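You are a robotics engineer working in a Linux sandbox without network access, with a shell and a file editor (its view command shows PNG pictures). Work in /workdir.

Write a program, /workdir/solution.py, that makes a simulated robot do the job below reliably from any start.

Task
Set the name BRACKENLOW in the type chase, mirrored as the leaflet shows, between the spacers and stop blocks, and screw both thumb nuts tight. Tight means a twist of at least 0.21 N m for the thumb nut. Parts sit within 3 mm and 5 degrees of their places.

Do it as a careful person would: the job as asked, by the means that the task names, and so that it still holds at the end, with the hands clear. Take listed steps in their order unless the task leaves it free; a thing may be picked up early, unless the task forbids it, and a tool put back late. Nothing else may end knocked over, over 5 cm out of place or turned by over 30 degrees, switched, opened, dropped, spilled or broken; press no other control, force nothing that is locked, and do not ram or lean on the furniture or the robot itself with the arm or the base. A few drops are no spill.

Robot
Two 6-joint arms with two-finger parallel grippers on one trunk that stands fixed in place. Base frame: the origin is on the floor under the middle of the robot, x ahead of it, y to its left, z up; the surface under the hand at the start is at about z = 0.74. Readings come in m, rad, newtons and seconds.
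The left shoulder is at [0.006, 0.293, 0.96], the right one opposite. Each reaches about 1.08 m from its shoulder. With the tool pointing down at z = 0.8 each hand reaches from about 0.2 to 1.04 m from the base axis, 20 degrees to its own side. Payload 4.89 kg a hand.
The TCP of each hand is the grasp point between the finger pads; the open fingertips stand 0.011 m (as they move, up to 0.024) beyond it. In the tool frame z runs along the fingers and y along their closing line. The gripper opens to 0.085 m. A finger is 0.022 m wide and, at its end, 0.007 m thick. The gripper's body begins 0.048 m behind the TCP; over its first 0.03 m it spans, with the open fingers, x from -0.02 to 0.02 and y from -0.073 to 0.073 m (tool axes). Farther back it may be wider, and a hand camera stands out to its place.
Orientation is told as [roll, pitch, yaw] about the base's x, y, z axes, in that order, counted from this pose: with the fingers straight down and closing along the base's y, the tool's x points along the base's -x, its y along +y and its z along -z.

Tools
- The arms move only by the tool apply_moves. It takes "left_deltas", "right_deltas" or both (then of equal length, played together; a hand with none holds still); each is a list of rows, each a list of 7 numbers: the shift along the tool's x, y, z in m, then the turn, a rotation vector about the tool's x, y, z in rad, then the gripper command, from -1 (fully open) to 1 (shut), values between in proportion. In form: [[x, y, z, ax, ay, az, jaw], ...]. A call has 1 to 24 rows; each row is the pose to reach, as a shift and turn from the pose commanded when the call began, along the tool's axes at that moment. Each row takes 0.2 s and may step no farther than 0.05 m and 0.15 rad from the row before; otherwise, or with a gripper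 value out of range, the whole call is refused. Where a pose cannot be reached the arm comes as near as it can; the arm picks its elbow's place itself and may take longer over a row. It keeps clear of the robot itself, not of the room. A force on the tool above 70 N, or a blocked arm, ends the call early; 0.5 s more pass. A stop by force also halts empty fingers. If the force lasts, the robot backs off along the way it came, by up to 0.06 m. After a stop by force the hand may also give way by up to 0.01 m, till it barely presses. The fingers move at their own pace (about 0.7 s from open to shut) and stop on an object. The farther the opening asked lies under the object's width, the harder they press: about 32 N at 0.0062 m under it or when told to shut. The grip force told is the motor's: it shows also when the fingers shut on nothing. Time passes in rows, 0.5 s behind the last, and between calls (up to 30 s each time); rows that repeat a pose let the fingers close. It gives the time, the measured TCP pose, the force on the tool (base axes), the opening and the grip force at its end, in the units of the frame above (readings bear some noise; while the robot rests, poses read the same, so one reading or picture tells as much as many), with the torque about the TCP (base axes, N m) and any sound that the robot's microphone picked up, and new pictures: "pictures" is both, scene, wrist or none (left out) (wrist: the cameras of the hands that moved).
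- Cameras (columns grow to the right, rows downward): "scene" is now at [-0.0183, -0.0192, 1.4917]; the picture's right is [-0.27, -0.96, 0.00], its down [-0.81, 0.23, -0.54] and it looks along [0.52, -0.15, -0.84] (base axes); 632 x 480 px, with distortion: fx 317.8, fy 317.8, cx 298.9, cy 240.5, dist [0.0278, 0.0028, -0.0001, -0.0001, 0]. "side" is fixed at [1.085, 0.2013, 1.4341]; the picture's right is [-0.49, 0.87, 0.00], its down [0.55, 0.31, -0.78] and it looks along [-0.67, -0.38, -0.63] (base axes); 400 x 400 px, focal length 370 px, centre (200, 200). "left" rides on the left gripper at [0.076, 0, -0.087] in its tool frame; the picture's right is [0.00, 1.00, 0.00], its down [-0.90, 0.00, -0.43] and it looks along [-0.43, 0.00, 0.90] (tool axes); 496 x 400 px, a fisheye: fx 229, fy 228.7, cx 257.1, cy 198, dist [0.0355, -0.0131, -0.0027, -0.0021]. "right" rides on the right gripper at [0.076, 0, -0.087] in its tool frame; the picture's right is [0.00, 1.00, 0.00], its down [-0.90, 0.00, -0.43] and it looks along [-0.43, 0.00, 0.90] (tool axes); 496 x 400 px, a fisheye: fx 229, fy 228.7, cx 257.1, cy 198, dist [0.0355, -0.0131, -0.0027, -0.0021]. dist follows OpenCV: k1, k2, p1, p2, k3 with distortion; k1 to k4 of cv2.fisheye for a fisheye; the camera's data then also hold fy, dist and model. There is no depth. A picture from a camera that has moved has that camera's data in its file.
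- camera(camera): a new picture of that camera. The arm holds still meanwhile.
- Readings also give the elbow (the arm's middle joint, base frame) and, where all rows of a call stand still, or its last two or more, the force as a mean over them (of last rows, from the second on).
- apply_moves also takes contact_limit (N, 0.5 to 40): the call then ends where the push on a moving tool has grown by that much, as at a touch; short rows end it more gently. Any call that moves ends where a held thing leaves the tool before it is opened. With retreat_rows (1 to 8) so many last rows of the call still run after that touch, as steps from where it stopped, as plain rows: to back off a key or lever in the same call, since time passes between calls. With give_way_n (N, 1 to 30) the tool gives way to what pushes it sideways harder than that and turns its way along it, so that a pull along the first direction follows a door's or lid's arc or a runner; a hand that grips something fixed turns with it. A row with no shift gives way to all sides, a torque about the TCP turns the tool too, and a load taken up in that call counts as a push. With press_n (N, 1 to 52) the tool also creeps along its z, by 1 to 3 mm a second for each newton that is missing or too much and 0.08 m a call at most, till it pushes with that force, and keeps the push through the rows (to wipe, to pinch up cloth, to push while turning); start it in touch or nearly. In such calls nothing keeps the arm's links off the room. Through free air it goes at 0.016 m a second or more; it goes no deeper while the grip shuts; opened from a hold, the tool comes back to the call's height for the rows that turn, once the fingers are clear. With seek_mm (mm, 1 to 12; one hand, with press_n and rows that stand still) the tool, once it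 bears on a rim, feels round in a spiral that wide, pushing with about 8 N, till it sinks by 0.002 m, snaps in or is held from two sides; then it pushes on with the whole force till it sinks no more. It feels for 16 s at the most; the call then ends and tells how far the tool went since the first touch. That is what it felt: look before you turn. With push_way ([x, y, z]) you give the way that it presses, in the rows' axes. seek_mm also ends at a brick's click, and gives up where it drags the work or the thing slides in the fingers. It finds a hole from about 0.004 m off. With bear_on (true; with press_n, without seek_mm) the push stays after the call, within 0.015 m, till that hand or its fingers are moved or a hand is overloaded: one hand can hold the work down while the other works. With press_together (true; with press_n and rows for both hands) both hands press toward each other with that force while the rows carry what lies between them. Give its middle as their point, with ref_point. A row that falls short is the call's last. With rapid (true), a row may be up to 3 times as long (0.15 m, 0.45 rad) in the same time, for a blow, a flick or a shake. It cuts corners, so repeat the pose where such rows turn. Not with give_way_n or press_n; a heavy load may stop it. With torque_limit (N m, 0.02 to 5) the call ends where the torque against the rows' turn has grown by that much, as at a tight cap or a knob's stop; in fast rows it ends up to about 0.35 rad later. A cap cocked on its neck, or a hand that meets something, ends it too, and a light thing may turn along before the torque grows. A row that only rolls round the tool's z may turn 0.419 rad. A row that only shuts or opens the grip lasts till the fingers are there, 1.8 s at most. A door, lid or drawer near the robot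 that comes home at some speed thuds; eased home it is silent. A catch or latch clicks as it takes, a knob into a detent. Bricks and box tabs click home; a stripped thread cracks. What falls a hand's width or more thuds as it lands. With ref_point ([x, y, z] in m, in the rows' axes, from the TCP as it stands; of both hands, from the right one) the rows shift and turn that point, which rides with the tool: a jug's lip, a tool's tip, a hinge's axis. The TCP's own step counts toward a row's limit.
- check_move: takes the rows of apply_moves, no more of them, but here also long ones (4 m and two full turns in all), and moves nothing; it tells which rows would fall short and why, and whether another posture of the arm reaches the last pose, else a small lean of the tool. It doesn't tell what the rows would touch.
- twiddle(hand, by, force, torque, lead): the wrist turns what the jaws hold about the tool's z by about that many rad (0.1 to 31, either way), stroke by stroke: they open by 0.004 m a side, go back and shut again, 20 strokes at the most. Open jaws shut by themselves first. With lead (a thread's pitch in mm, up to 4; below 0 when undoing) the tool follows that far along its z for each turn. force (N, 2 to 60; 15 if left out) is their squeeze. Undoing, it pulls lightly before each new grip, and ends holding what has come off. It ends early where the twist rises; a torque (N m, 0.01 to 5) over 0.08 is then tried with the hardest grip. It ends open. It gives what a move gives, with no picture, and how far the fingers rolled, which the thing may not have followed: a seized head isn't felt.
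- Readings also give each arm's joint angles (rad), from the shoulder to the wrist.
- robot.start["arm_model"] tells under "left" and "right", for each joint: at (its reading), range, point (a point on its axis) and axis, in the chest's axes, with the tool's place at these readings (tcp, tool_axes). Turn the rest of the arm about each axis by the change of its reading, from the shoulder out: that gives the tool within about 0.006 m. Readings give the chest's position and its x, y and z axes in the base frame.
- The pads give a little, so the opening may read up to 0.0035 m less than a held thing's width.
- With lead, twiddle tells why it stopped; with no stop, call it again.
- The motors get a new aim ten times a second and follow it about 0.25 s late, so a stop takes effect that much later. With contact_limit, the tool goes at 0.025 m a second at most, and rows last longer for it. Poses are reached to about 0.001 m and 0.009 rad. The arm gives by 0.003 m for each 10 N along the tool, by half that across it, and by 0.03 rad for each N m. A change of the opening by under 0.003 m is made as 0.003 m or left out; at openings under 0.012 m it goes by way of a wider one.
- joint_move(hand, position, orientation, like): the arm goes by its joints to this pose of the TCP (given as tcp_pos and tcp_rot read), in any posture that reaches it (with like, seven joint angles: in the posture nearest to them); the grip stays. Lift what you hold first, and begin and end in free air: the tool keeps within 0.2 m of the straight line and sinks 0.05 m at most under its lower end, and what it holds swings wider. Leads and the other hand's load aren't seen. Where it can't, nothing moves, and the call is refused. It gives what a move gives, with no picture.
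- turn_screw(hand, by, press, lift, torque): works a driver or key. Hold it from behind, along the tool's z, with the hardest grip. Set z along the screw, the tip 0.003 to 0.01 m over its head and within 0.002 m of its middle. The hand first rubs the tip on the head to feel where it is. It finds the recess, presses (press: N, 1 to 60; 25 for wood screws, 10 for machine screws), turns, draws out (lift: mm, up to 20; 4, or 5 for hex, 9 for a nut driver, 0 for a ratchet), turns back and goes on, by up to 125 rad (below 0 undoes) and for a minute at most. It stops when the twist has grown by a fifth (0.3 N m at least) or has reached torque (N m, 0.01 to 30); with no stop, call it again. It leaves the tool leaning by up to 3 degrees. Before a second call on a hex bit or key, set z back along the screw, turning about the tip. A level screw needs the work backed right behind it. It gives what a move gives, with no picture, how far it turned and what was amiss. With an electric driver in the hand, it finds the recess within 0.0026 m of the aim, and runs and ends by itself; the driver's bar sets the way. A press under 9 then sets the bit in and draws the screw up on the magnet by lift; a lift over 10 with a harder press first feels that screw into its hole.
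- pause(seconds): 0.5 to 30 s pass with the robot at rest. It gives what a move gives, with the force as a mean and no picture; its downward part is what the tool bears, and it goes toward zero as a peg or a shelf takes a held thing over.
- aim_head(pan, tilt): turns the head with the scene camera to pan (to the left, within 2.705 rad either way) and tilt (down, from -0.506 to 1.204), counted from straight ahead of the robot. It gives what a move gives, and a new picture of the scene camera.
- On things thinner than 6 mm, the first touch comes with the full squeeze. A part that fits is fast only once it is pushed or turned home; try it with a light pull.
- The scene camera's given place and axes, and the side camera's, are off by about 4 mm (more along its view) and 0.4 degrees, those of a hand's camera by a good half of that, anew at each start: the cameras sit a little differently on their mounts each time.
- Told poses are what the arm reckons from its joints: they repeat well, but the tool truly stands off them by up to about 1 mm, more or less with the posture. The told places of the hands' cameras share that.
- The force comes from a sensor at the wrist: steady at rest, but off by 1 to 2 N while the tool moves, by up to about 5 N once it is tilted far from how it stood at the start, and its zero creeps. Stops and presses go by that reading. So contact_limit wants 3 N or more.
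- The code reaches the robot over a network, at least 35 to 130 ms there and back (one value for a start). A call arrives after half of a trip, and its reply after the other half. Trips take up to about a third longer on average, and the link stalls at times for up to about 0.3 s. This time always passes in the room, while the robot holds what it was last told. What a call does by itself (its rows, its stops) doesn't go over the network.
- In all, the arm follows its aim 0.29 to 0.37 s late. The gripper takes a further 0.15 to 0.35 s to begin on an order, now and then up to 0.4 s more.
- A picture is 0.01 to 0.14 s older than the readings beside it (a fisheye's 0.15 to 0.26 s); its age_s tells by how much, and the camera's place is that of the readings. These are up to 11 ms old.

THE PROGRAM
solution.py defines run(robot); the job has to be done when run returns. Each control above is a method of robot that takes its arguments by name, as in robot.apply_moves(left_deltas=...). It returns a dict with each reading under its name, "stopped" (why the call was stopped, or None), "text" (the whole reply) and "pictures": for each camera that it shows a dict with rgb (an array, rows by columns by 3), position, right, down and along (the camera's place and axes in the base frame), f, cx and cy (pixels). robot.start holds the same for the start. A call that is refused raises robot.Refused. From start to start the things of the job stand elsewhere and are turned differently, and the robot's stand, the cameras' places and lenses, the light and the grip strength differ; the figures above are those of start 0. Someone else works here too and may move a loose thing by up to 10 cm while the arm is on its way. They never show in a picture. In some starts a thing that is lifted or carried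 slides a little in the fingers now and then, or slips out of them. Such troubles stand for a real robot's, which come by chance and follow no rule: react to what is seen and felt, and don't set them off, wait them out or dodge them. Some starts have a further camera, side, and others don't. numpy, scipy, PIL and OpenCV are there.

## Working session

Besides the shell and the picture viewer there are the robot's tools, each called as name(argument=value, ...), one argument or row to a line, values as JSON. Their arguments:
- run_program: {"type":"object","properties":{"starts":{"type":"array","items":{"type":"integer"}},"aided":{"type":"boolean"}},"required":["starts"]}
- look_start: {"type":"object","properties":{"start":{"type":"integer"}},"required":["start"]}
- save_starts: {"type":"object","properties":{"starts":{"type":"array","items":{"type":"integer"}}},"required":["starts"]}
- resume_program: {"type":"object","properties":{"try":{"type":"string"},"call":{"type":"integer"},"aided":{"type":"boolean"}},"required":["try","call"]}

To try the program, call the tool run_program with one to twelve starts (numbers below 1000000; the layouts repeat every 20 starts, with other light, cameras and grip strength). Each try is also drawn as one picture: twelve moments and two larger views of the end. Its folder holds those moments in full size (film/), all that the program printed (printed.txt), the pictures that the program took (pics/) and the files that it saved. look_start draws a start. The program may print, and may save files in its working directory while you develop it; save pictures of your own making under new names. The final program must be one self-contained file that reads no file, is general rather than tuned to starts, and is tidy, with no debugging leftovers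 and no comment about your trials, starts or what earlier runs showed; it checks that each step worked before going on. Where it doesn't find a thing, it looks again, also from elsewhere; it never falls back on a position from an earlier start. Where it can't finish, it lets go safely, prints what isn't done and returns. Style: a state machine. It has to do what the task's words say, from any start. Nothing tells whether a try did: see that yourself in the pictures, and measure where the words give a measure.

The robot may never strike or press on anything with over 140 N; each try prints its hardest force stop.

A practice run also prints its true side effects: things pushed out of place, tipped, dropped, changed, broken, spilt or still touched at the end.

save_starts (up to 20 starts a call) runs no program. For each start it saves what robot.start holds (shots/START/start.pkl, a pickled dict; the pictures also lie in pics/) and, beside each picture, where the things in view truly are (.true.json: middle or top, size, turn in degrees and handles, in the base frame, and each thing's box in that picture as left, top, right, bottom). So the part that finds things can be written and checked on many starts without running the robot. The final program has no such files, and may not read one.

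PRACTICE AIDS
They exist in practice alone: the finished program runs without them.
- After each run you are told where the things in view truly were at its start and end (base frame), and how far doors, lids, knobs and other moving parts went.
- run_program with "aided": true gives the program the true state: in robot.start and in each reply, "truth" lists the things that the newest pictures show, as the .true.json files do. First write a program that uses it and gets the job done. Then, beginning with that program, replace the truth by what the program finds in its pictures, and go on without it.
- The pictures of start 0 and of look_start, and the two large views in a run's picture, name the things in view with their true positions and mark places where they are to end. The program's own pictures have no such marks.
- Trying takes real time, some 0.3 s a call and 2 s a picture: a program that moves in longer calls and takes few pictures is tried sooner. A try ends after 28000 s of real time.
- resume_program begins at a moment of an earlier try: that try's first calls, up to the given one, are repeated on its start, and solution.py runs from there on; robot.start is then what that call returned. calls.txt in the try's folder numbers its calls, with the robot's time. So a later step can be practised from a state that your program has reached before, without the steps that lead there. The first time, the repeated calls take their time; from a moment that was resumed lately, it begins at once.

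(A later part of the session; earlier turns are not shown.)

View /workdir/v/r0.png

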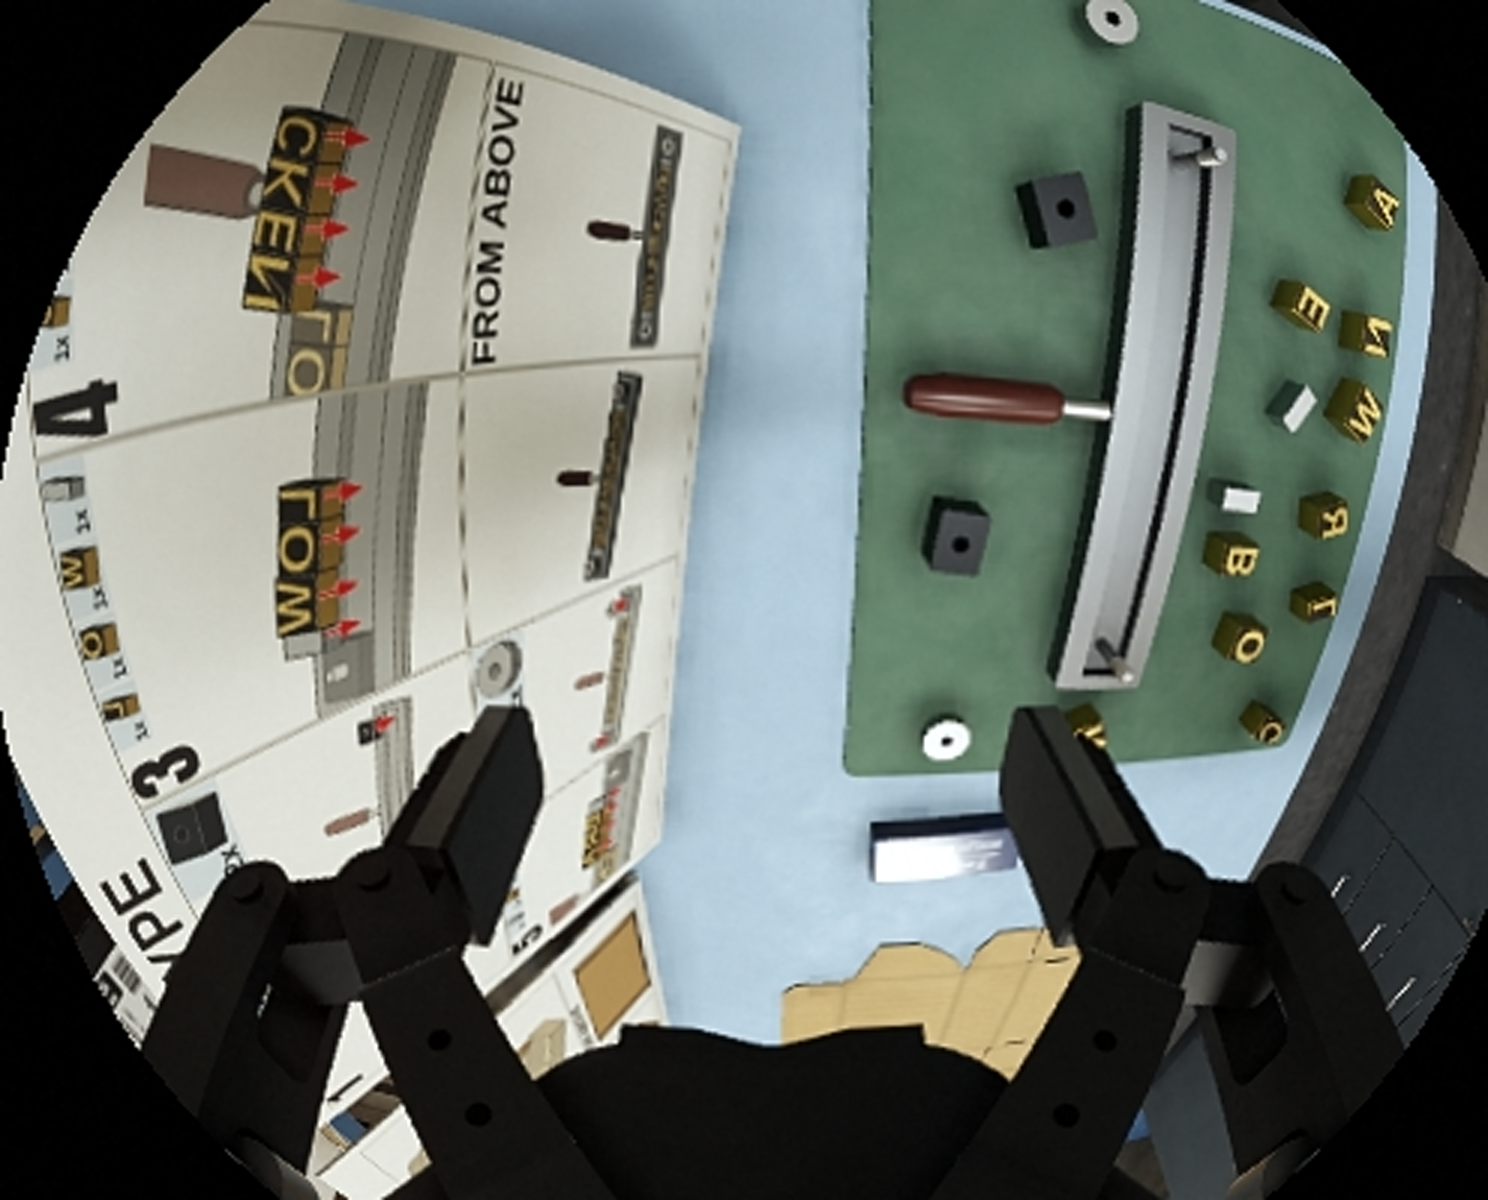

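View /workdir/v/scenes0.png

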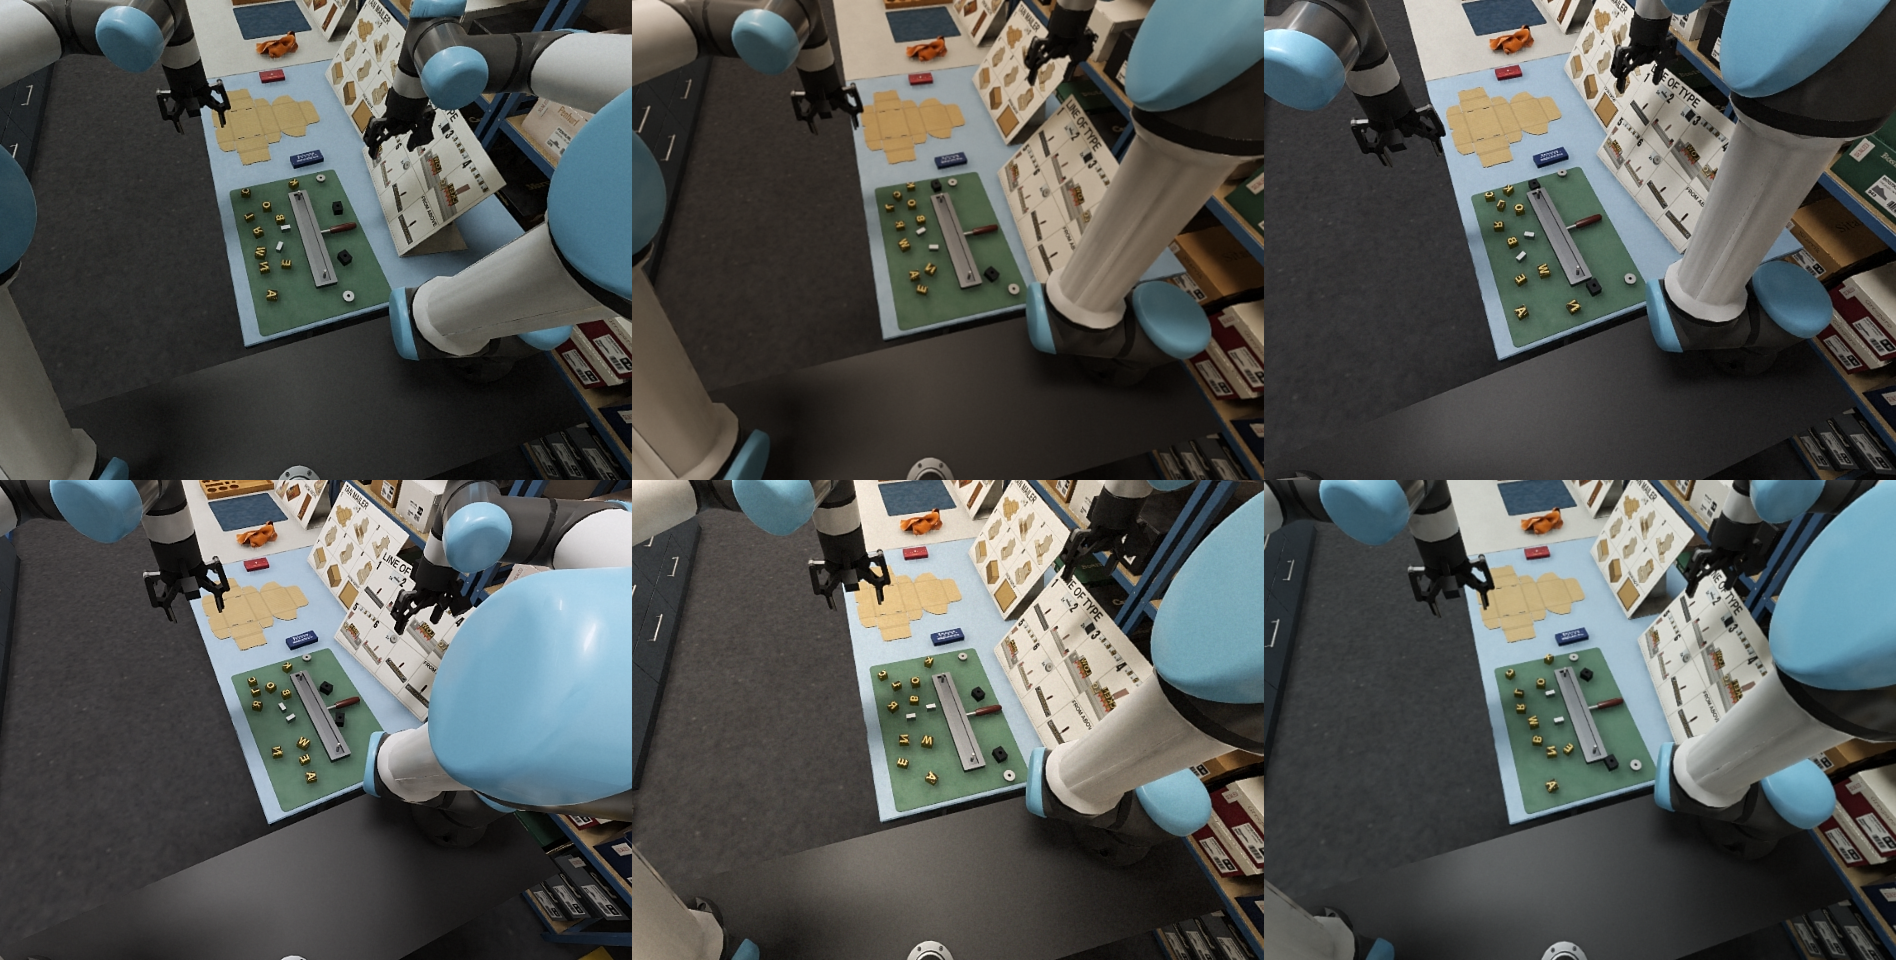

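```bash
cd /workdir; cat > truth.py <<'E'
import json,glob
def truth(i):
    T={}
    for f in sorted(glob.glob(f'shots/{i}/pics/*.true.json')):
        for t in json.load(open(f))['things']:
            T[(t['name'],tuple(t['centre']))]=t
    return sorted(T.values(),key=lambda t:t['name'])
if __name__=='__main__':
    for i in range(20):
        print(i,' | '.join(f"{t['name'].replace('brass letter ','').replace('silver ','').replace('black ','')} {t['centre'][0]:.3f} {t['centre'][1]:.3f} {t['centre'][2]:.3f} {t['yaw']:.0f}"+(f" TILT{t['tilt']}" if t['tilt'] else '') for t in truth(i)))
    print({(t['name'],tuple(t['size']),tuple(t['foot_top_z'])) for i in range(20) for t in truth(i)})
E
python3 truth.py
```

```text
0 stop block 0.514 -0.287 0.755 173 | stop block 0.351 -0.249 0.755 -162 | a 0.300 -0.039 0.755 158 | b 0.520 -0.115 0.755 -179 | c 0.645 -0.039 0.755 157 | e 0.374 -0.095 0.755 160 | k 0.640 -0.188 0.755 -153 | l 0.552 -0.031 0.755 -164 | n 0.380 -0.037 0.755 -180 | o 0.576 -0.088 0.755 174 | r 0.493 -0.045 0.755 14 | w 0.426 -0.037 0.755 154 | spacer 0.485 -0.122 0.753 -2 | spacer 0.430 -0.091 0.753 55 | thumb nut 0.640 -0.276 0.750 161 | type chase 0.445 -0.237 0.765 178
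1 stop block 0.635 -0.183 0.755 -168 | stop block 0.300 -0.253 0.755 -152 | a 0.341 -0.055 0.755 -178 | b 0.513 -0.108 0.755 -174 | c 0.619 -0.057 0.755 -58 | e 0.297 -0.065 0.755 152 | k 0.649 -0.104 0.755 178 | l 0.578 -0.027 0.755 180 | n 0.349 -0.100 0.755 46 | o 0.576 -0.093 0.755 -3 | r 0.507 -0.045 0.755 178 | w 0.439 -0.045 0.755 -163 | spacer 0.473 -0.100 0.753 -159 | spacer 0.413 -0.123 0.753 166 | thumb nut 0.637 -0.238 0.750 -165 | type chase 0.439 -0.241 0.765 -178
2 stop block 0.639 -0.174 0.755 -172 | stop block 0.280 -0.208 0.755 -173 | a 0.280 -0.028 0.755 -167 | b 0.472 -0.060 0.755 -174 | c 0.644 -0.042 0.755 169 | e 0.360 -0.050 0.755 -163 | k 0.649 -0.098 0.755 -146 | l 0.601 -0.064 0.755 53 | n 0.251 -0.144 0.755 -166 | o 0.569 -0.108 0.755 178 | r 0.534 -0.040 0.755 163 | w 0.363 -0.110 0.755 180 | spacer 0.477 -0.108 0.753 149 | spacer 0.422 -0.069 0.753 -151 | thumb nut 0.660 -0.268 0.750 159 | type chase 0.464 -0.231 0.765 -177
3 stop block 0.512 -0.345 0.755 -150 | stop block 0.393 -0.330 0.755 150 | a 0.264 -0.187 0.755 170 | b 0.535 -0.224 0.755 -176 | c 0.620 -0.145 0.755 -178 | e 0.315 -0.190 0.755 -177 | k 0.635 -0.266 0.755 -154 | l 0.577 -0.143 0.755 -176 | n 0.362 -0.131 0.755 171 | o 0.578 -0.190 0.755 -155 | r 0.526 -0.131 0.755 -38 | w 0.361 -0.206 0.755 -144 | spacer 0.494 -0.196 0.753 98 | spacer 0.450 -0.205 0.753 -166 | thumb nut 0.652 -0.340 0.750 131 | type chase 0.441 -0.338 0.765 179
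4 stop block 0.488 -0.282 0.755 -160 | stop block 0.291 -0.275 0.755 -166 | a 0.269 -0.090 0.755 136 | b 0.510 -0.098 0.755 163 | c 0.622 -0.026 0.755 -157 | e 0.325 -0.029 0.755 151 | k 0.642 -0.173 0.755 -127 | l 0.574 -0.059 0.755 -161 | n 0.390 -0.044 0.755 170 | o 0.573 -0.115 0.755 -177 | r 0.502 -0.035 0.755 -146 | w 0.371 -0.104 0.755 64 | spacer 0.457 -0.078 0.753 177 | spacer 0.475 -0.139 0.753 177 | thumb nut 0.639 -0.282 0.750 155 | type chase 0.428 -0.251 0.765 -179
5 stop block 0.569 -0.254 0.755 -144 | stop block 0.277 -0.226 0.755 -171 | a 0.258 -0.066 0.755 -167 | b 0.388 -0.061 0.755 157 | c 0.632 -0.034 0.755 -142 | e 0.342 -0.132 0.755 -144 | k 0.660 -0.161 0.755 42 | l 0.554 -0.046 0.755 151 | n 0.346 -0.088 0.755 176 | o 0.571 -0.115 0.755 159 | r 0.499 -0.040 0.755 163 | w 0.446 -0.063 0.755 -178 | spacer 0.528 -0.132 0.753 -179 | spacer 0.433 -0.131 0.753 180 | thumb nut 0.646 -0.238 0.750 -171 | type chase 0.451 -0.246 0.765 -179
6 stop block 0.529 -0.342 0.755 -148 | stop block 0.333 -0.325 0.755 161 | a 0.286 -0.073 0.755 167 | b 0.512 -0.124 0.755 147 | c 0.637 -0.127 0.755 -172 | e 0.259 -0.161 0.755 179 | k 0.645 -0.210 0.755 -167 | l 0.571 -0.103 0.755 174 | n 0.356 -0.102 0.755 -69 | o 0.638 -0.272 0.755 168 | r 0.598 -0.146 0.755 -167 | w 0.365 -0.158 0.755 -173 | spacer 0.463 -0.144 0.753 -178 | spacer 0.417 -0.111 0.753 179 | thumb nut 0.635 -0.327 0.750 -178 | type chase 0.445 -0.285 0.765 180
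7 stop block 0.637 -0.158 0.755 155 | stop block 0.254 -0.171 0.755 -162 | a 0.286 -0.043 0.755 -164 | b 0.525 -0.110 0.755 177 | c 0.607 -0.089 0.755 -164 | e 0.343 -0.132 0.755 -5 | k 0.650 -0.111 0.755 180 | l 0.604 -0.038 0.755 153 | n 0.375 -0.056 0.755 174 | o 0.565 -0.100 0.755 177 | r 0.504 -0.026 0.755 -153 | w 0.436 -0.061 0.755 -179 | spacer 0.383 -0.120 0.753 -157 | spacer 0.430 -0.111 0.753 154 | thumb nut 0.630 -0.230 0.750 -178 | type chase 0.439 -0.245 0.765 179
8 stop block 0.573 -0.343 0.755 -165 | stop block 0.337 -0.371 0.755 -147 | a 0.255 -0.266 0.755 93 | b 0.510 -0.195 0.755 161 | c 0.631 -0.133 0.755 170 | e 0.291 -0.180 0.755 160 | k 0.643 -0.204 0.755 -153 | l 0.557 -0.145 0.755 -169 | n 0.353 -0.142 0.755 152 | o 0.575 -0.228 0.755 165 | r 0.502 -0.136 0.755 172 | w 0.444 -0.163 0.755 160 | spacer 0.379 -0.197 0.753 169 | spacer 0.336 -0.228 0.753 -164 | thumb nut 0.634 -0.323 0.750 172 | type chase 0.445 -0.348 0.765 -180
9 stop block 0.509 -0.284 0.755 -156 | stop block 0.330 -0.236 0.755 -175 | a 0.254 -0.059 0.755 180 | b 0.496 -0.062 0.755 -154 | c 0.634 -0.035 0.755 173 | e 0.250 -0.181 0.755 158 | k 0.642 -0.098 0.755 -168 | l 0.584 -0.048 0.755 -173 | n 0.260 -0.124 0.755 -172 | o 0.573 -0.118 0.755 -48 | r 0.538 -0.039 0.755 -169 | w 0.434 -0.042 0.755 179 | spacer 0.458 -0.105 0.753 167 | spacer 0.381 -0.102 0.753 -150 | thumb nut 0.633 -0.292 0.750 171 | type chase 0.440 -0.240 0.765 -179
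10 stop block 0.535 -0.248 0.755 -159 | stop block 0.253 -0.169 0.755 -159 | a 0.352 -0.037 0.755 104 | b 0.521 -0.130 0.755 -167 | c 0.514 -0.060 0.755 156 | e 0.287 -0.091 0.755 80 | k 0.647 -0.134 0.755 -169 | l 0.615 -0.033 0.755 -154 | n 0.416 -0.041 0.755 -34 | o 0.582 -0.112 0.755 146 | r 0.464 -0.048 0.755 -166 | w 0.365 -0.088 0.755 -165 | spacer 0.457 -0.123 0.753 174 | spacer 0.395 -0.137 0.753 -161 | thumb nut 0.637 -0.246 0.750 -178 | type chase 0.445 -0.248 0.765 -180
11 stop block 0.546 -0.259 0.755 -166 | stop block 0.266 -0.173 0.755 148 | a 0.264 -0.090 0.755 -154 | b 0.528 -0.116 0.755 -177 | c 0.638 -0.120 0.755 -166 | e 0.323 -0.111 0.755 169 | k 0.577 -0.136 0.755 168 | l 0.621 -0.068 0.755 73 | n 0.424 -0.039 0.755 -170 | o 0.642 -0.176 0.755 -159 | r 0.522 -0.051 0.755 176 | w 0.382 -0.115 0.755 -158 | spacer 0.473 -0.061 0.753 -169 | spacer 0.464 -0.135 0.753 165 | thumb nut 0.639 -0.287 0.750 153 | type chase 0.445 -0.248 0.765 180
12 stop block 0.507 -0.271 0.755 -173 | stop block 0.368 -0.254 0.755 179 | a 0.371 -0.024 0.755 168 | b 0.523 -0.105 0.755 -62 | c 0.616 -0.032 0.755 178 | e 0.304 -0.057 0.755 166 | k 0.640 -0.100 0.755 55 | l 0.633 -0.161 0.755 -175 | n 0.255 -0.087 0.755 -162 | o 0.584 -0.090 0.755 86 | r 0.519 -0.046 0.755 179 | w 0.471 -0.051 0.755 -146 | spacer 0.381 -0.072 0.753 -28 | spacer 0.389 -0.114 0.753 178 | thumb nut 0.649 -0.232 0.750 -177 | type chase 0.445 -0.238 0.765 -176
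13 stop block 0.562 -0.263 0.755 176 | stop block 0.408 -0.254 0.755 152 | a 0.364 -0.042 0.755 176 | b 0.504 -0.104 0.755 169 | c 0.631 -0.027 0.755 168 | e 0.305 -0.094 0.755 -160 | k 0.643 -0.159 0.755 -45 | l 0.627 -0.086 0.755 148 | n 0.433 -0.041 0.755 -157 | o 0.571 -0.115 0.755 137 | r 0.490 -0.061 0.755 -175 | w 0.379 -0.108 0.755 -174 | spacer 0.453 -0.101 0.753 -175 | spacer 0.419 -0.098 0.753 173 | thumb nut 0.646 -0.265 0.750 177 | type chase 0.453 -0.249 0.765 180
14 stop block 0.555 -0.266 0.755 163 | stop block 0.345 -0.258 0.755 168 | a 0.271 -0.051 0.755 -171 | b 0.531 -0.055 0.755 164 | c 0.636 -0.040 0.755 143 | e 0.248 -0.143 0.755 175 | k 0.645 -0.155 0.755 173 | l 0.569 -0.039 0.755 -170 | n 0.384 -0.080 0.755 -169 | o 0.583 -0.090 0.755 146 | r 0.632 -0.093 0.755 -58 | w 0.479 -0.056 0.755 170 | spacer 0.517 -0.101 0.753 167 | spacer 0.435 -0.071 0.753 -162 | thumb nut 0.640 -0.250 0.750 -175 | type chase 0.448 -0.226 0.765 -179
15 stop block 0.508 -0.281 0.755 155 | stop block 0.262 -0.238 0.755 -164 | a 0.257 -0.136 0.755 -155 | b 0.513 -0.095 0.755 -163 | c 0.635 -0.040 0.755 157 | e 0.303 -0.137 0.755 -177 | k 0.643 -0.139 0.755 -151 | l 0.578 -0.037 0.755 -160 | n 0.353 -0.096 0.755 -123 | o 0.584 -0.104 0.755 170 | r 0.515 -0.024 0.755 178 | w 0.447 -0.032 0.755 -152 | spacer 0.472 -0.078 0.753 -167 | spacer 0.404 -0.083 0.753 -169 | thumb nut 0.637 -0.284 0.750 176 | type chase 0.445 -0.248 0.765 -180
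16 stop block 0.545 -0.261 0.755 -150 | stop block 0.269 -0.204 0.755 -164 | a 0.249 -0.105 0.755 -151 | b 0.544 -0.066 0.755 167 | c 0.625 -0.049 0.755 -166 | e 0.326 -0.087 0.755 -97 | k 0.620 -0.136 0.755 157 | l 0.583 -0.040 0.755 -164 | n 0.400 -0.033 0.755 -161 | o 0.570 -0.127 0.755 -174 | r 0.500 -0.028 0.755 178 | w 0.449 -0.065 0.755 -164 | spacer 0.364 -0.102 0.753 -180 | spacer 0.467 -0.121 0.753 179 | thumb nut 0.642 -0.263 0.750 31 | type chase 0.445 -0.248 0.765 -180
17 stop block 0.641 -0.223 0.755 -164 | stop block 0.268 -0.224 0.755 136 | a 0.406 -0.030 0.755 -173 | b 0.504 -0.132 0.755 -173 | c 0.636 -0.065 0.755 -170 | e 0.247 -0.126 0.755 -162 | k 0.585 -0.123 0.755 177 | l 0.612 -0.021 0.755 109 | n 0.359 -0.063 0.755 -162 | o 0.579 -0.075 0.755 177 | r 0.485 -0.055 0.755 171 | w 0.364 -0.116 0.755 180 | spacer 0.463 -0.121 0.753 172 | spacer 0.426 -0.104 0.753 -167 | thumb nut 0.642 -0.276 0.750 -161 | type chase 0.448 -0.246 0.765 -180
18 stop block 0.562 -0.270 0.755 -171 | stop block 0.382 -0.289 0.755 -168 | a 0.381 -0.025 0.755 -166 | b 0.508 -0.123 0.755 144 | c 0.642 -0.104 0.755 -177 | e 0.320 -0.105 0.755 -134 | k 0.643 -0.157 0.755 -155 | l 0.580 -0.023 0.755 147 | n 0.262 -0.109 0.755 -175 | o 0.574 -0.094 0.755 167 | r 0.530 -0.057 0.755 103 | w 0.450 -0.034 0.755 167 | spacer 0.462 -0.118 0.753 -166 | spacer 0.415 -0.122 0.753 -178 | thumb nut 0.661 -0.293 0.750 -165 | type chase 0.452 -0.239 0.765 179
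19 stop block 0.584 -0.240 0.755 172 | stop block 0.299 -0.286 0.755 178 | a 0.304 -0.034 0.755 97 | b 0.557 -0.115 0.755 -110 | c 0.643 -0.055 0.755 -33 | e 0.378 -0.036 0.755 179 | k 0.633 -0.112 0.755 156 | l 0.597 -0.047 0.755 23 | n 0.434 -0.052 0.755 43 | o 0.485 -0.066 0.755 179 | r 0.493 -0.023 0.755 -168 | w 0.376 -0.106 0.755 178 | spacer 0.489 -0.127 0.753 169 | spacer 0.436 -0.123 0.753 -172 | thumb nut 0.643 -0.187 0.750 178 | type chase 0.439 -0.246 0.765 -178
{('brass letter o', (0.024, 0.025, 0.023), (0.743, 0.766)), ('brass letter r', (0.02, 0.025, 0.023), (0.743, 0.766)), ('black stop block', (0.032, 0.025, 0.024), (0.743, 0.767)), ('brass letter a', (0.022, 0.025, 0.023), (0.743, 0.766)), ('brass letter l', (0.016, 0.025, 0.023), (0.743, 0.766)), ('silver spacer', (0.012, 0.025, 0.02), (0.743, 0.762)), ('thumb nut', (0.028, 0.028, 0.015), (0.743, 0.758)), ('brass letter w', (0.028, 0.025, 0.023), (0.743, 0.766)), ('brass letter n', (0.023, 0.025, 0.023), (0.743, 0.766)), ('type chase', (0.315, 0.162, 0.045), (0.743, 0.788)), ('brass letter e', (0.017, 0.025, 0.023), (0.743, 0.766)), ('brass letter k', (0.021, 0.025, 0.023), (0.743, 0.766)), ('brass letter b', (0.019, 0.025, 0.023), (0.743, 0.766)), ('brass letter c', (0.018, 0.025, 0.023), (0.743, 0.766))}
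```

look_start(
  start=3,
)

```text
clock: 0.0
left_tcp_pos: [0.5583, -0.0485, 1.0795]
left_tcp_rot: [0.0, 0.0, 0.0]
left_ft_force: [0.0, 0.0, 0.0]
left_wrist_torque: [0.0, 0.0, 0.0]
left_grip_width: 0.0851
left_grip_force: 0.2
left_joint angles: [0.557, 0.436, 0.0, 1.196, 1.632, 1.571, 0.559]
left_elbow: [0.208, 0.3189, 1.345]
right_tcp_pos: [0.4077, -0.4962, 1.0262]
right_tcp_rot: [-0.003, -0.003, 0.001]
right_ft_force: [0.0, 0.0, 0.0]
right_wrist_torque: [0.0, 0.0, 0.0]
right_grip_width: 0.0851
right_grip_force: 0.1
right_joint angles: [-0.602, -0.368, 0.0, 2.168, 1.803, 1.573, -0.604]
right_elbow: [-0.0621, -0.328, 1.3561]
chest position: [-0.0001, -0.0, 0.9598]
chest axes: [[1.0, 0.0004, 0.0], [-0.0004, 1.0, 0.0], [0.0, 0.0, 1.0]]
head pan, tilt: [-0.396, 0.979]
pictures: runs/002_start3/pics/000_scene.png, runs/002_start3/pics/000_right.png, runs/002_start3/pics/000_left.png, runs/002_start3/pics/000_side.png
```

View /workdir/runs/002_start3/pics/000_scene.png

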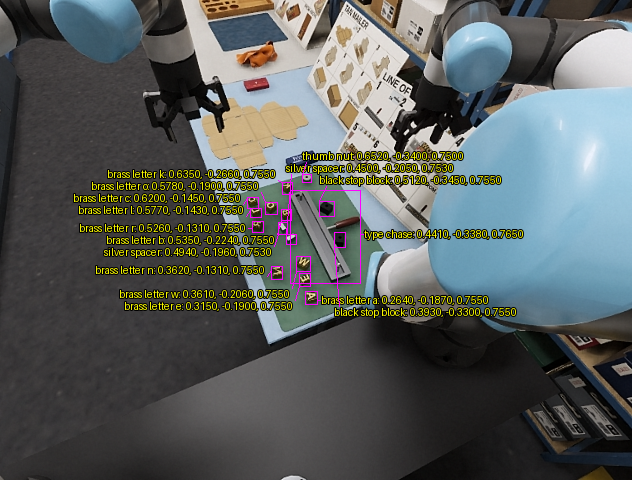

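```bash
cd /workdir; python3 -c "
import pickle,cv2,numpy as np
ims=[]
for i in range(20):
    s=pickle.load(open(f'shots/{i}/start.pkl','rb'))
    ims.append(s['pictures']['right']['rgb'])
for k in range(0,20,12):
    g=(ims[k:k+12]+[np.zeros_like(ims[0])]*12)[:12]
    cv2.imwrite(f'v/rights{k}.png',np.vstack([np.hstack(g[:4]),np.hstack(g[4:8]),np.hstack(g[8:])])[...,::-1])
"
```

```text
(no output)
```

View /workdir/v/rights0.png

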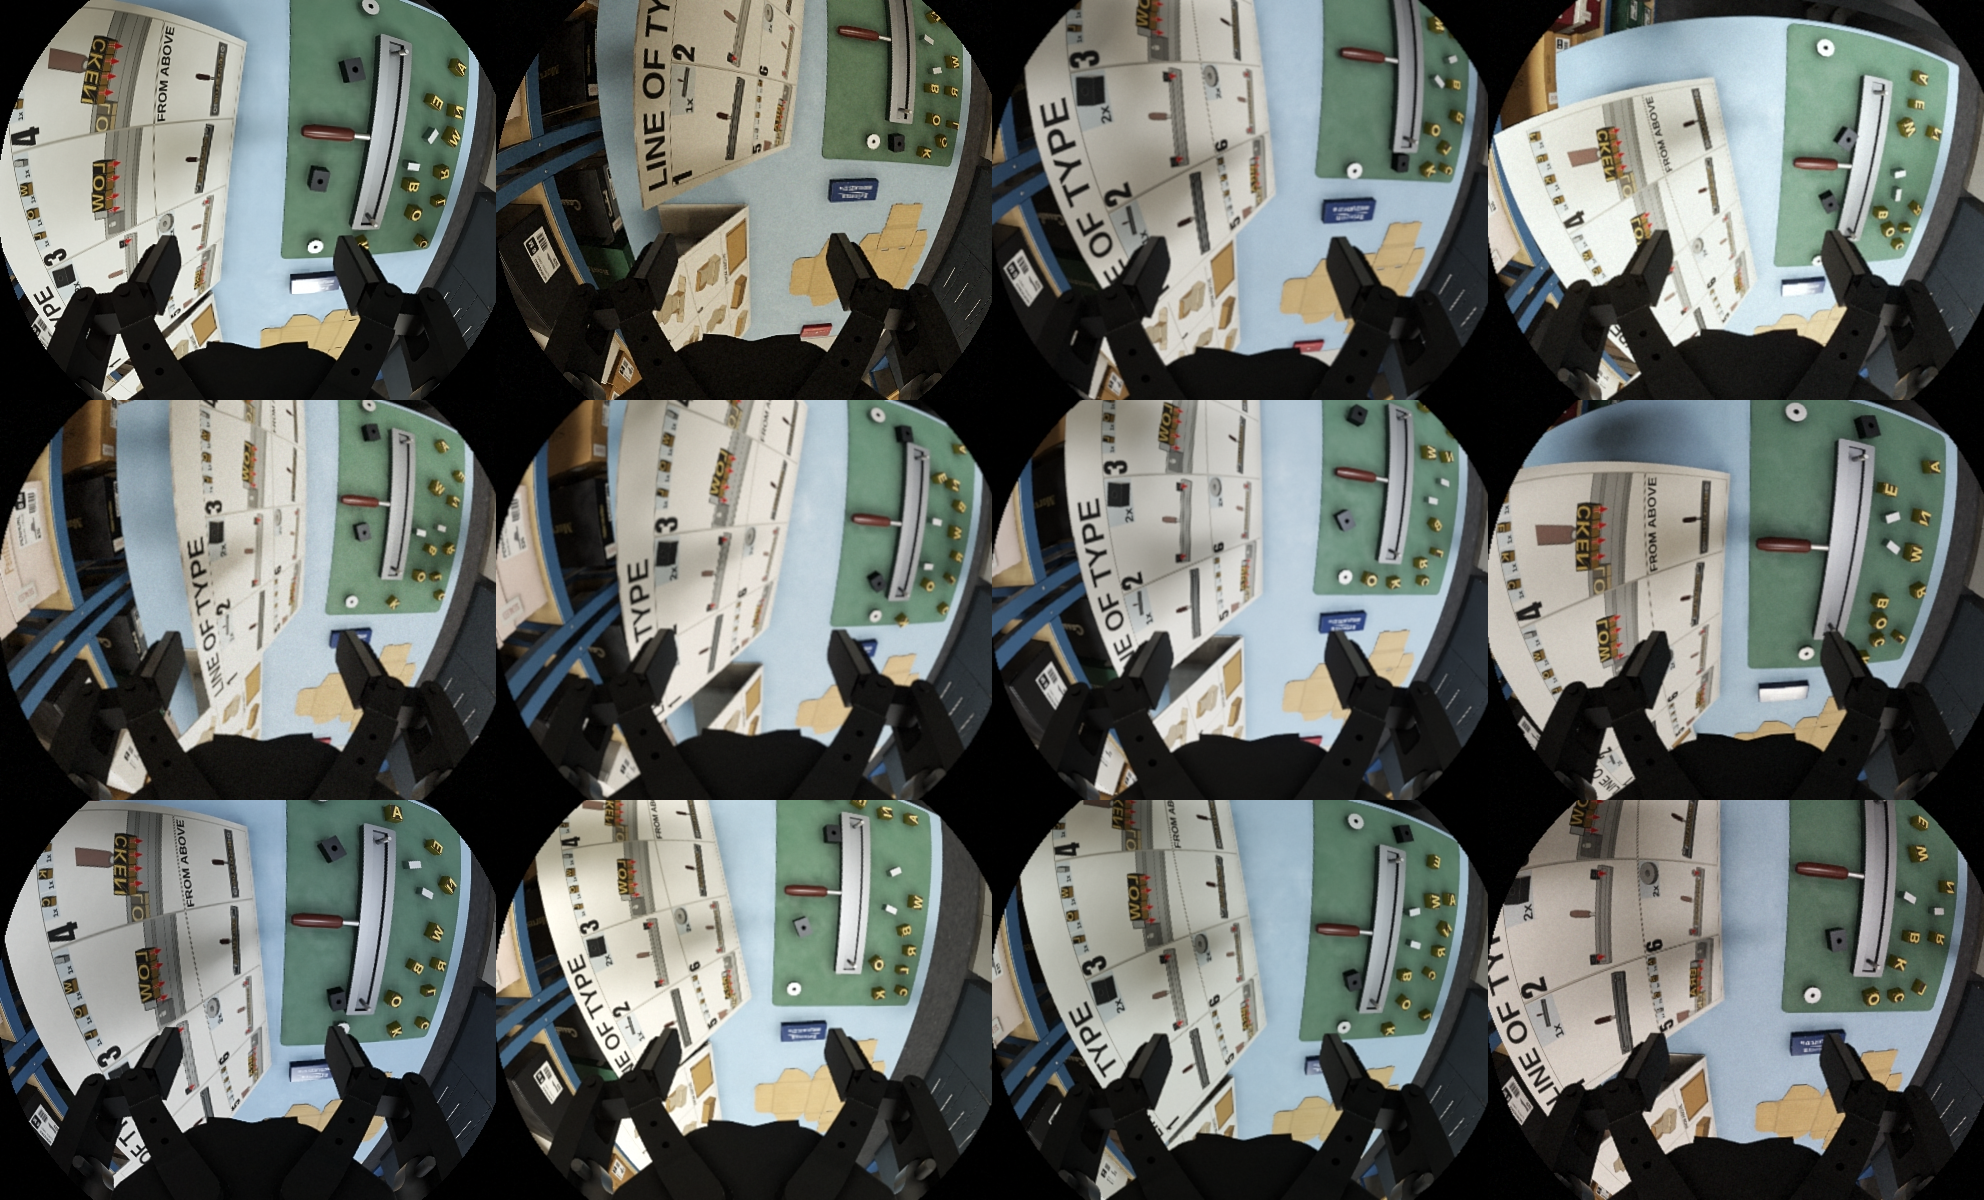

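```bash
cd /workdir; mkdir -p dev; cat > dev/base.py <<'E'
import numpy as np, cv2, pickle, time
from scipy.spatial.transform import Rotation as Rot
R0=np.diag([-1.,1.,-1.])
def rot(yaw=0,pitch=0,roll=0):
    return Rot.from_euler('xyz',[roll,pitch,yaw]).as_matrix()@R0
class Arm:
    def __init__(s,robot,hand):
        s.robot=robot; s.hand=hand; s.jaw=-1.; s.upd(robot.start)
    def upd(s,r):
        s.r=r; s.p=np.array(r[s.hand+'_tcp_pos']); e=r[s.hand+'_tcp_rot']; s.R=rot(e[2],e[1],e[0]); s.f=np.array(r[s.hand+'_ft_force']); s.w=r[s.hand+'_grip_width']
        return r
    def go(s,p=None,R=None,jaw=None,step=0.04,astep=0.14,hold=0,**kw):
        p=s.p if p is None else np.array(p,float); R=s.R if R is None else R
        if jaw is not None: s.jaw=jaw
        while True:
            d=s.R.T@(p-s.p); a=Rot.from_matrix(s.R.T@R).as_rotvec()
            n=int(max(1,np.ceil(np.linalg.norm(d)/step),np.ceil(np.linalg.norm(a)/astep)))
            m=min(n,24-hold)
            rows=[[*(d*(k+1)/n),*(a*(k+1)/n),s.jaw] for k in range(m)]
            if m==n: rows+= [rows[-1]]*hold
            r=s.upd(s.robot.apply_moves(**{s.hand+'_deltas':[[float(x) for x in r] for r in rows]},**kw))
            if m==n or r['stopped']: return r
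    def width(s,w): return float(np.clip(1-2*w/0.085,-1,1))
LOG=[]
def snap(arm,tag):
    arm.upd(arm.robot.pause(seconds=0.5))
    r=arm.robot.camera(camera=arm.hand)
    LOG.append(dict(tag=tag,pic=r['pictures'][arm.hand],p=arm.p.copy(),R=arm.R.copy(),w=arm.w,truth=r.get('truth')))
    pickle.dump(LOG,open('log.pkl','wb'))
    return r
E
cat > dev/e1.py <<'E'
def run(robot):
    print(robot.start.get('truth'))
    A=Arm(robot,'right'); L=Arm(robot,'left')
    L.go([0.55,0.3,1.05])
    A.go([0.47,-0.25,1.0])
    print(A.r['text'])
    # leaflet
    for x in (0.62,0.53,0.44):
        A.go([x,-0.36,0.93],rot(-np.pi/2),jaw=-1)
        snap(A,'leaf')
    for x in (0.62,0.53,0.44):
        A.go([x,-0.33,0.90],rot(-np.pi/2,pitch=-0.35),jaw=-1)
        snap(A,'leaf')
    for x in (0.62,0.53,0.44):
        A.go([x,-0.365,0.83],rot(-np.pi/2),jaw=-1)
        snap(A,'leaf')
    A.go([0.47,-0.2,0.92],rot(0))
    r=snap(A,'over')
    print(r.keys()); print(r['text'])
    for p,y in (([0.33,-0.18,0.81],0),([0.62,-0.18,0.81],0),([0.60,-0.18,0.81],-np.pi/2),([0.45,-0.2,0.81],-np.pi/2),([0.31,-0.2,0.81],-np.pi/2),([0.31,-0.2,0.81],0),([0.42,-0.06,0.80],0),([0.55,-0.07,0.80],0),([0.65,-0.06,0.80],0),([0.67,-0.26,0.80],0),([0.54,-0.28,0.80],0)):
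        A.go(p,rot(y)); snap(A,'close')
        print(p,A.p,A.r['right_tcp_rot'],A.r['right_joint angles'],A.r['clock'])
    A.go([0.47,-0.2,0.95],rot(0))
E
cat dev/base.py dev/e1.py > solution.py
```

```text
(no output)
```

run_program(
  starts=[0],
  aided=true,
)

```text
start 0: the program ran to its end; ended at 69 s after 66 calls; force stops 0; side effects: none; picture: runs/003_start0/film.png
truly, at the start (base frame, m): type chase middle [0.445, -0.237, 0.765], turned 178.0 degrees; brass letter w middle [0.426, -0.037, 0.755], turned 154.0 degrees; brass letter o middle [0.576, -0.088, 0.755], turned 174.0 degrees; brass letter l middle [0.552, -0.031, 0.755], turned -164.0 degrees; brass letter n middle [0.38, -0.037, 0.755], turned -180.0 degrees; brass letter e middle [0.374, -0.095, 0.755], turned 160.0 degrees; brass letter k middle [0.64, -0.188, 0.755], turned -153.0 degrees; brass letter c middle [0.645, -0.039, 0.755], turned 157.0 degrees; brass letter a middle [0.3, -0.039, 0.755], turned 158.0 degrees; brass letter r middle [0.493, -0.045, 0.755], turned 14.0 degrees; brass letter b middle [0.52, -0.115, 0.755], turned -179.0 degrees; silver spacer middle [0.485, -0.122, 0.753], turned -2.0 degrees; black stop block middle [0.514, -0.287, 0.755], turned 173.0 degrees; silver spacer middle [0.43, -0.091, 0.753], turned 55.0 degrees; black stop block middle [0.351, -0.249, 0.755], turned -162.0 degrees; thumb nut middle [0.64, -0.276, 0.75], turned 161.0 degrees
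truly, at the end (base frame, m): type chase middle [0.445, -0.237, 0.765], turned 178.0 degrees; brass letter w middle [0.426, -0.037, 0.755], turned 154.0 degrees; brass letter o middle [0.576, -0.088, 0.755], turned 174.0 degrees; brass letter l middle [0.552, -0.031, 0.755], turned -164.0 degrees; brass letter n middle [0.38, -0.037, 0.755], turned -180.0 degrees; brass letter e middle [0.374, -0.095, 0.755], turned 160.0 degrees; brass letter k middle [0.64, -0.188, 0.755], turned -153.0 degrees; brass letter c middle [0.645, -0.039, 0.755], turned 157.0 degrees; brass letter a middle [0.3, -0.039, 0.755], turned 158.0 degrees; brass letter r middle [0.493, -0.045, 0.755], turned 14.0 degrees; brass letter b middle [0.52, -0.115, 0.755], turned -179.0 degrees; silver spacer middle [0.485, -0.122, 0.753], turned -2.0 degrees; black stop block middle [0.514, -0.287, 0.755], turned 173.0 degrees; silver spacer middle [0.43, -0.091, 0.753], turned 55.0 degrees; black stop block middle [0.351, -0.249, 0.755], turned -162.0 degrees; thumb nut middle [0.64, -0.276, 0.75], turned 161.0 degrees
 'foot_top_z': [0.743, 0.762]}, {'name': 'black stop block', 'centre': [0.351, -0.249, 0.755], 'size': [0.032, 0.025, 0.024], 'yaw': -162.0, 'tilt': 0, 'foot_top_z': [0.743, 0.767]}, {'name': 'thumb nut', 'centre': [0.64, -0.276, 0.75], 'size': [0.028, 0.028, 0.015], 'yaw': 161.0, 'tilt': 0, 'foot_top_z': [0.743, 0.758]}]
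clock: 3.7
left_tcp_pos: [0.5498, 0.2995, 1.0497]
left_tcp_rot: [0.0, 0.0, 0.0]
left_ft_force: [0.3, -0.7, -0.1]
left_wrist_torque: [0.11, 0.01, 0.01]
left_grip_width: 0.0853
left_grip_force: 0.1
left_joint angles: [-0.028, 0.014, 0.0, 1.798, 1.812, 1.571, -0.028]
left_elbow: [0.0661, 0.413, 1.385]
right_tcp_pos: [0.4698, -0.25, 0.9997]
right_tcp_rot: [-0.003, 0.0, 0.0]
right_ft_force: [0.4, -0.5, -0.1]
right_wrist_torque: [0.07, 0.06, -0.01]
right_grip_width: 0.0853
right_grip_force: 0.1
right_joint angles: [0.089, -0.099, 0.0, 2.039, 1.939, 1.574, 0.087]
right_elbow: [0.017, -0.4169, 1.3832]
right joints allow a turn about the tool's z of: [2.967, -3.142]
chest position: [0.0001, -0.0, 0.96]
chest axes: [[1.0, 0.0, 0.0], [0.0, 1.0, 0.0001], [0.0, -0.0001, 1.0]]
head pan, tilt: [-0.276, 1.0]
dict_keys(['stopped', 'text', 'taken', 'truth', 'pictures'])
taken
[0.33, -0.18, 0.81] [ 0.33   -0.1805  0.8107] [-0.002, 0.003, 0.0] [0.346, 0.061, 0.0, 2.515, 2.573, 1.571, 0.346] 35.6
[0.62, -0.18, 0.81] [ 0.6195 -0.1791  0.8091] [0.004, 0.0, 0.0] [0.183, 0.531, 0.0, 1.82, 2.351, 1.567, 0.183] 39.0
[0.6, -0.18, 0.81] [ 0.6003 -0.18    0.8104] [0.002, 0.003, -1.571] [0.188, 0.496, 0.0, 1.876, 2.374, 1.567, 1.759] 43.3
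[0.45, -0.2, 0.81] [ 0.4503 -0.2002  0.8107] [-0.005, -0.002, -1.571] [0.209, 0.241, 0.0, 2.283, 2.519, 1.571, 1.78] 46.0
[0.31, -0.2, 0.81] [ 0.3097 -0.2007  0.8097] [0.004, 0.0, -1.571] [0.307, -0.007, 0.0, 2.594, 2.592, 1.573, 1.876] 48.8
[0.31, -0.2, 0.81] [ 0.3099 -0.1998  0.8098] [-0.002, -0.002, 0.0] [0.309, -0.003, 0.0, 2.59, 2.587, 1.573, 0.309] 53.0
[0.42, -0.06, 0.8] [ 0.4197 -0.0598  0.8001] [-0.002, -0.002, 0.0] [0.522, 0.375, 0.0, 2.122, 2.496, 1.573, 0.52] 55.9
[0.55, -0.07, 0.8] [ 0.5503 -0.0694  0.7992] [0.0, 0.007, 0.0] [0.394, 0.538, 0.0, 1.84, 2.372, 1.567, 0.394] 58.6
[0.65, -0.06, 0.8] [ 0.6494 -0.06    0.7998] [0.006, -0.002, 0.0] [0.351, 0.691, 0.0, 1.557, 2.251, 1.566, 0.351] 61.0
[0.67, -0.26, 0.8] [ 0.6711 -0.2598  0.8009] [0.0, 0.002, 0.002] [0.044, 0.585, 0.0, 1.751, 2.334, 1.571, 0.042] 64.1
[0.54, -0.28, 0.8] [ 0.5398 -0.28    0.7996] [0.0, 0.0, 0.002] [0.012, 0.36, 0.0, 2.149, 2.508, 1.571, 0.012] 66.8
```

```bash
cd /workdir; ls runs/003_start0 runs/003_start0/*; cat runs/003_start0/calls.txt | head -20; cat > dev/vw.py <<'E'
import numpy as np, cv2, pickle, sys
def grid(ims,cols,fx=1,path='/workdir/v/g.png'):
    ims=[cv2.resize(i,None,fx=fx,fy=fx,interpolation=cv2.INTER_CUBIC) if fx!=1 else i for i in ims]
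    h=max(i.shape[0] for i in ims); w=max(i.shape[1] for i in ims)
    rows=(len(ims)+cols-1)//cols
    G=np.zeros((rows*h,cols*w,3),np.uint8)
    for k,i in enumerate(ims):
        if i.ndim==2: i=np.dstack([i]*3)
        G[k//cols*h:k//cols*h+i.shape[0],k%cols*w:k%cols*w+i.shape[1]]=i
    cv2.imwrite(path,G[...,::-1])
E
python3 -c "
import sys; sys.path.insert(0,'dev')
from vw import *
L=pickle.load(open('runs/003_start0/log.pkl','rb'))
grid([l['pic']['rgb'][::-1,::-1] for l in L[:9]],3,1.25)
"
```

```text
runs/003_start0/calls.txt
runs/003_start0/film.png
runs/003_start0/log.pkl
runs/003_start0/printed.txt
runs/003_start0/solution.py

runs/003_start0:
calls.txt
film
film.png
log.pkl
pics
printed.txt
solution.py

runs/003_start0/film:
00_0s.png
01_7s.png
02_13s.png
03_18s.png
04_24s.png
05_29s.png
06_42s.png
07_48s.png
08_53s.png
09_59s.png
10_64s.png
11_69s.png

runs/003_start0/pics:
000_left.json
000_left.png
000_right.json
000_right.png
000_scene.json
000_scene.png
000_side.json
000_side.png
006_right.json
006_right.png
009_right.json
009_right.png
013_right.json
013_right.png
016_right.json
016_right.png
020_right.json
020_right.png
023_right.json
023_right.png
027_right.json
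027_right.png
030_right.json
030_right.png
033_right.json
033_right.png
037_right.json
037_right.png
041_right.json
041_right.png
044_right.json
044_right.png
048_right.json
048_right.png
051_right.json
051_right.png
055_right.json
055_right.png
059_right.json
059_right.png
062_right.json
062_right.png
066_right.json
066_right.png
069_right.json
069_right.png
073_right.json
073_right.png
076_right.json
076_right.png
1 2.3 s apply_moves
2 3.7 s apply_moves
3 6.8 s apply_moves
4 7.9 s pause
5 8.0 s camera
6 9.3 s apply_moves
7 10.3 s pause
8 10.4 s camera
9 11.7 s apply_moves
10 12.8 s pause
11 12.9 s camera
12 14.7 s apply_moves
13 15.8 s pause
14 15.9 s camera
15 17.2 s apply_moves
16 18.2 s pause
17 18.4 s camera
18 19.6 s apply_moves
19 20.7 s pause
20 20.8 s camera
```

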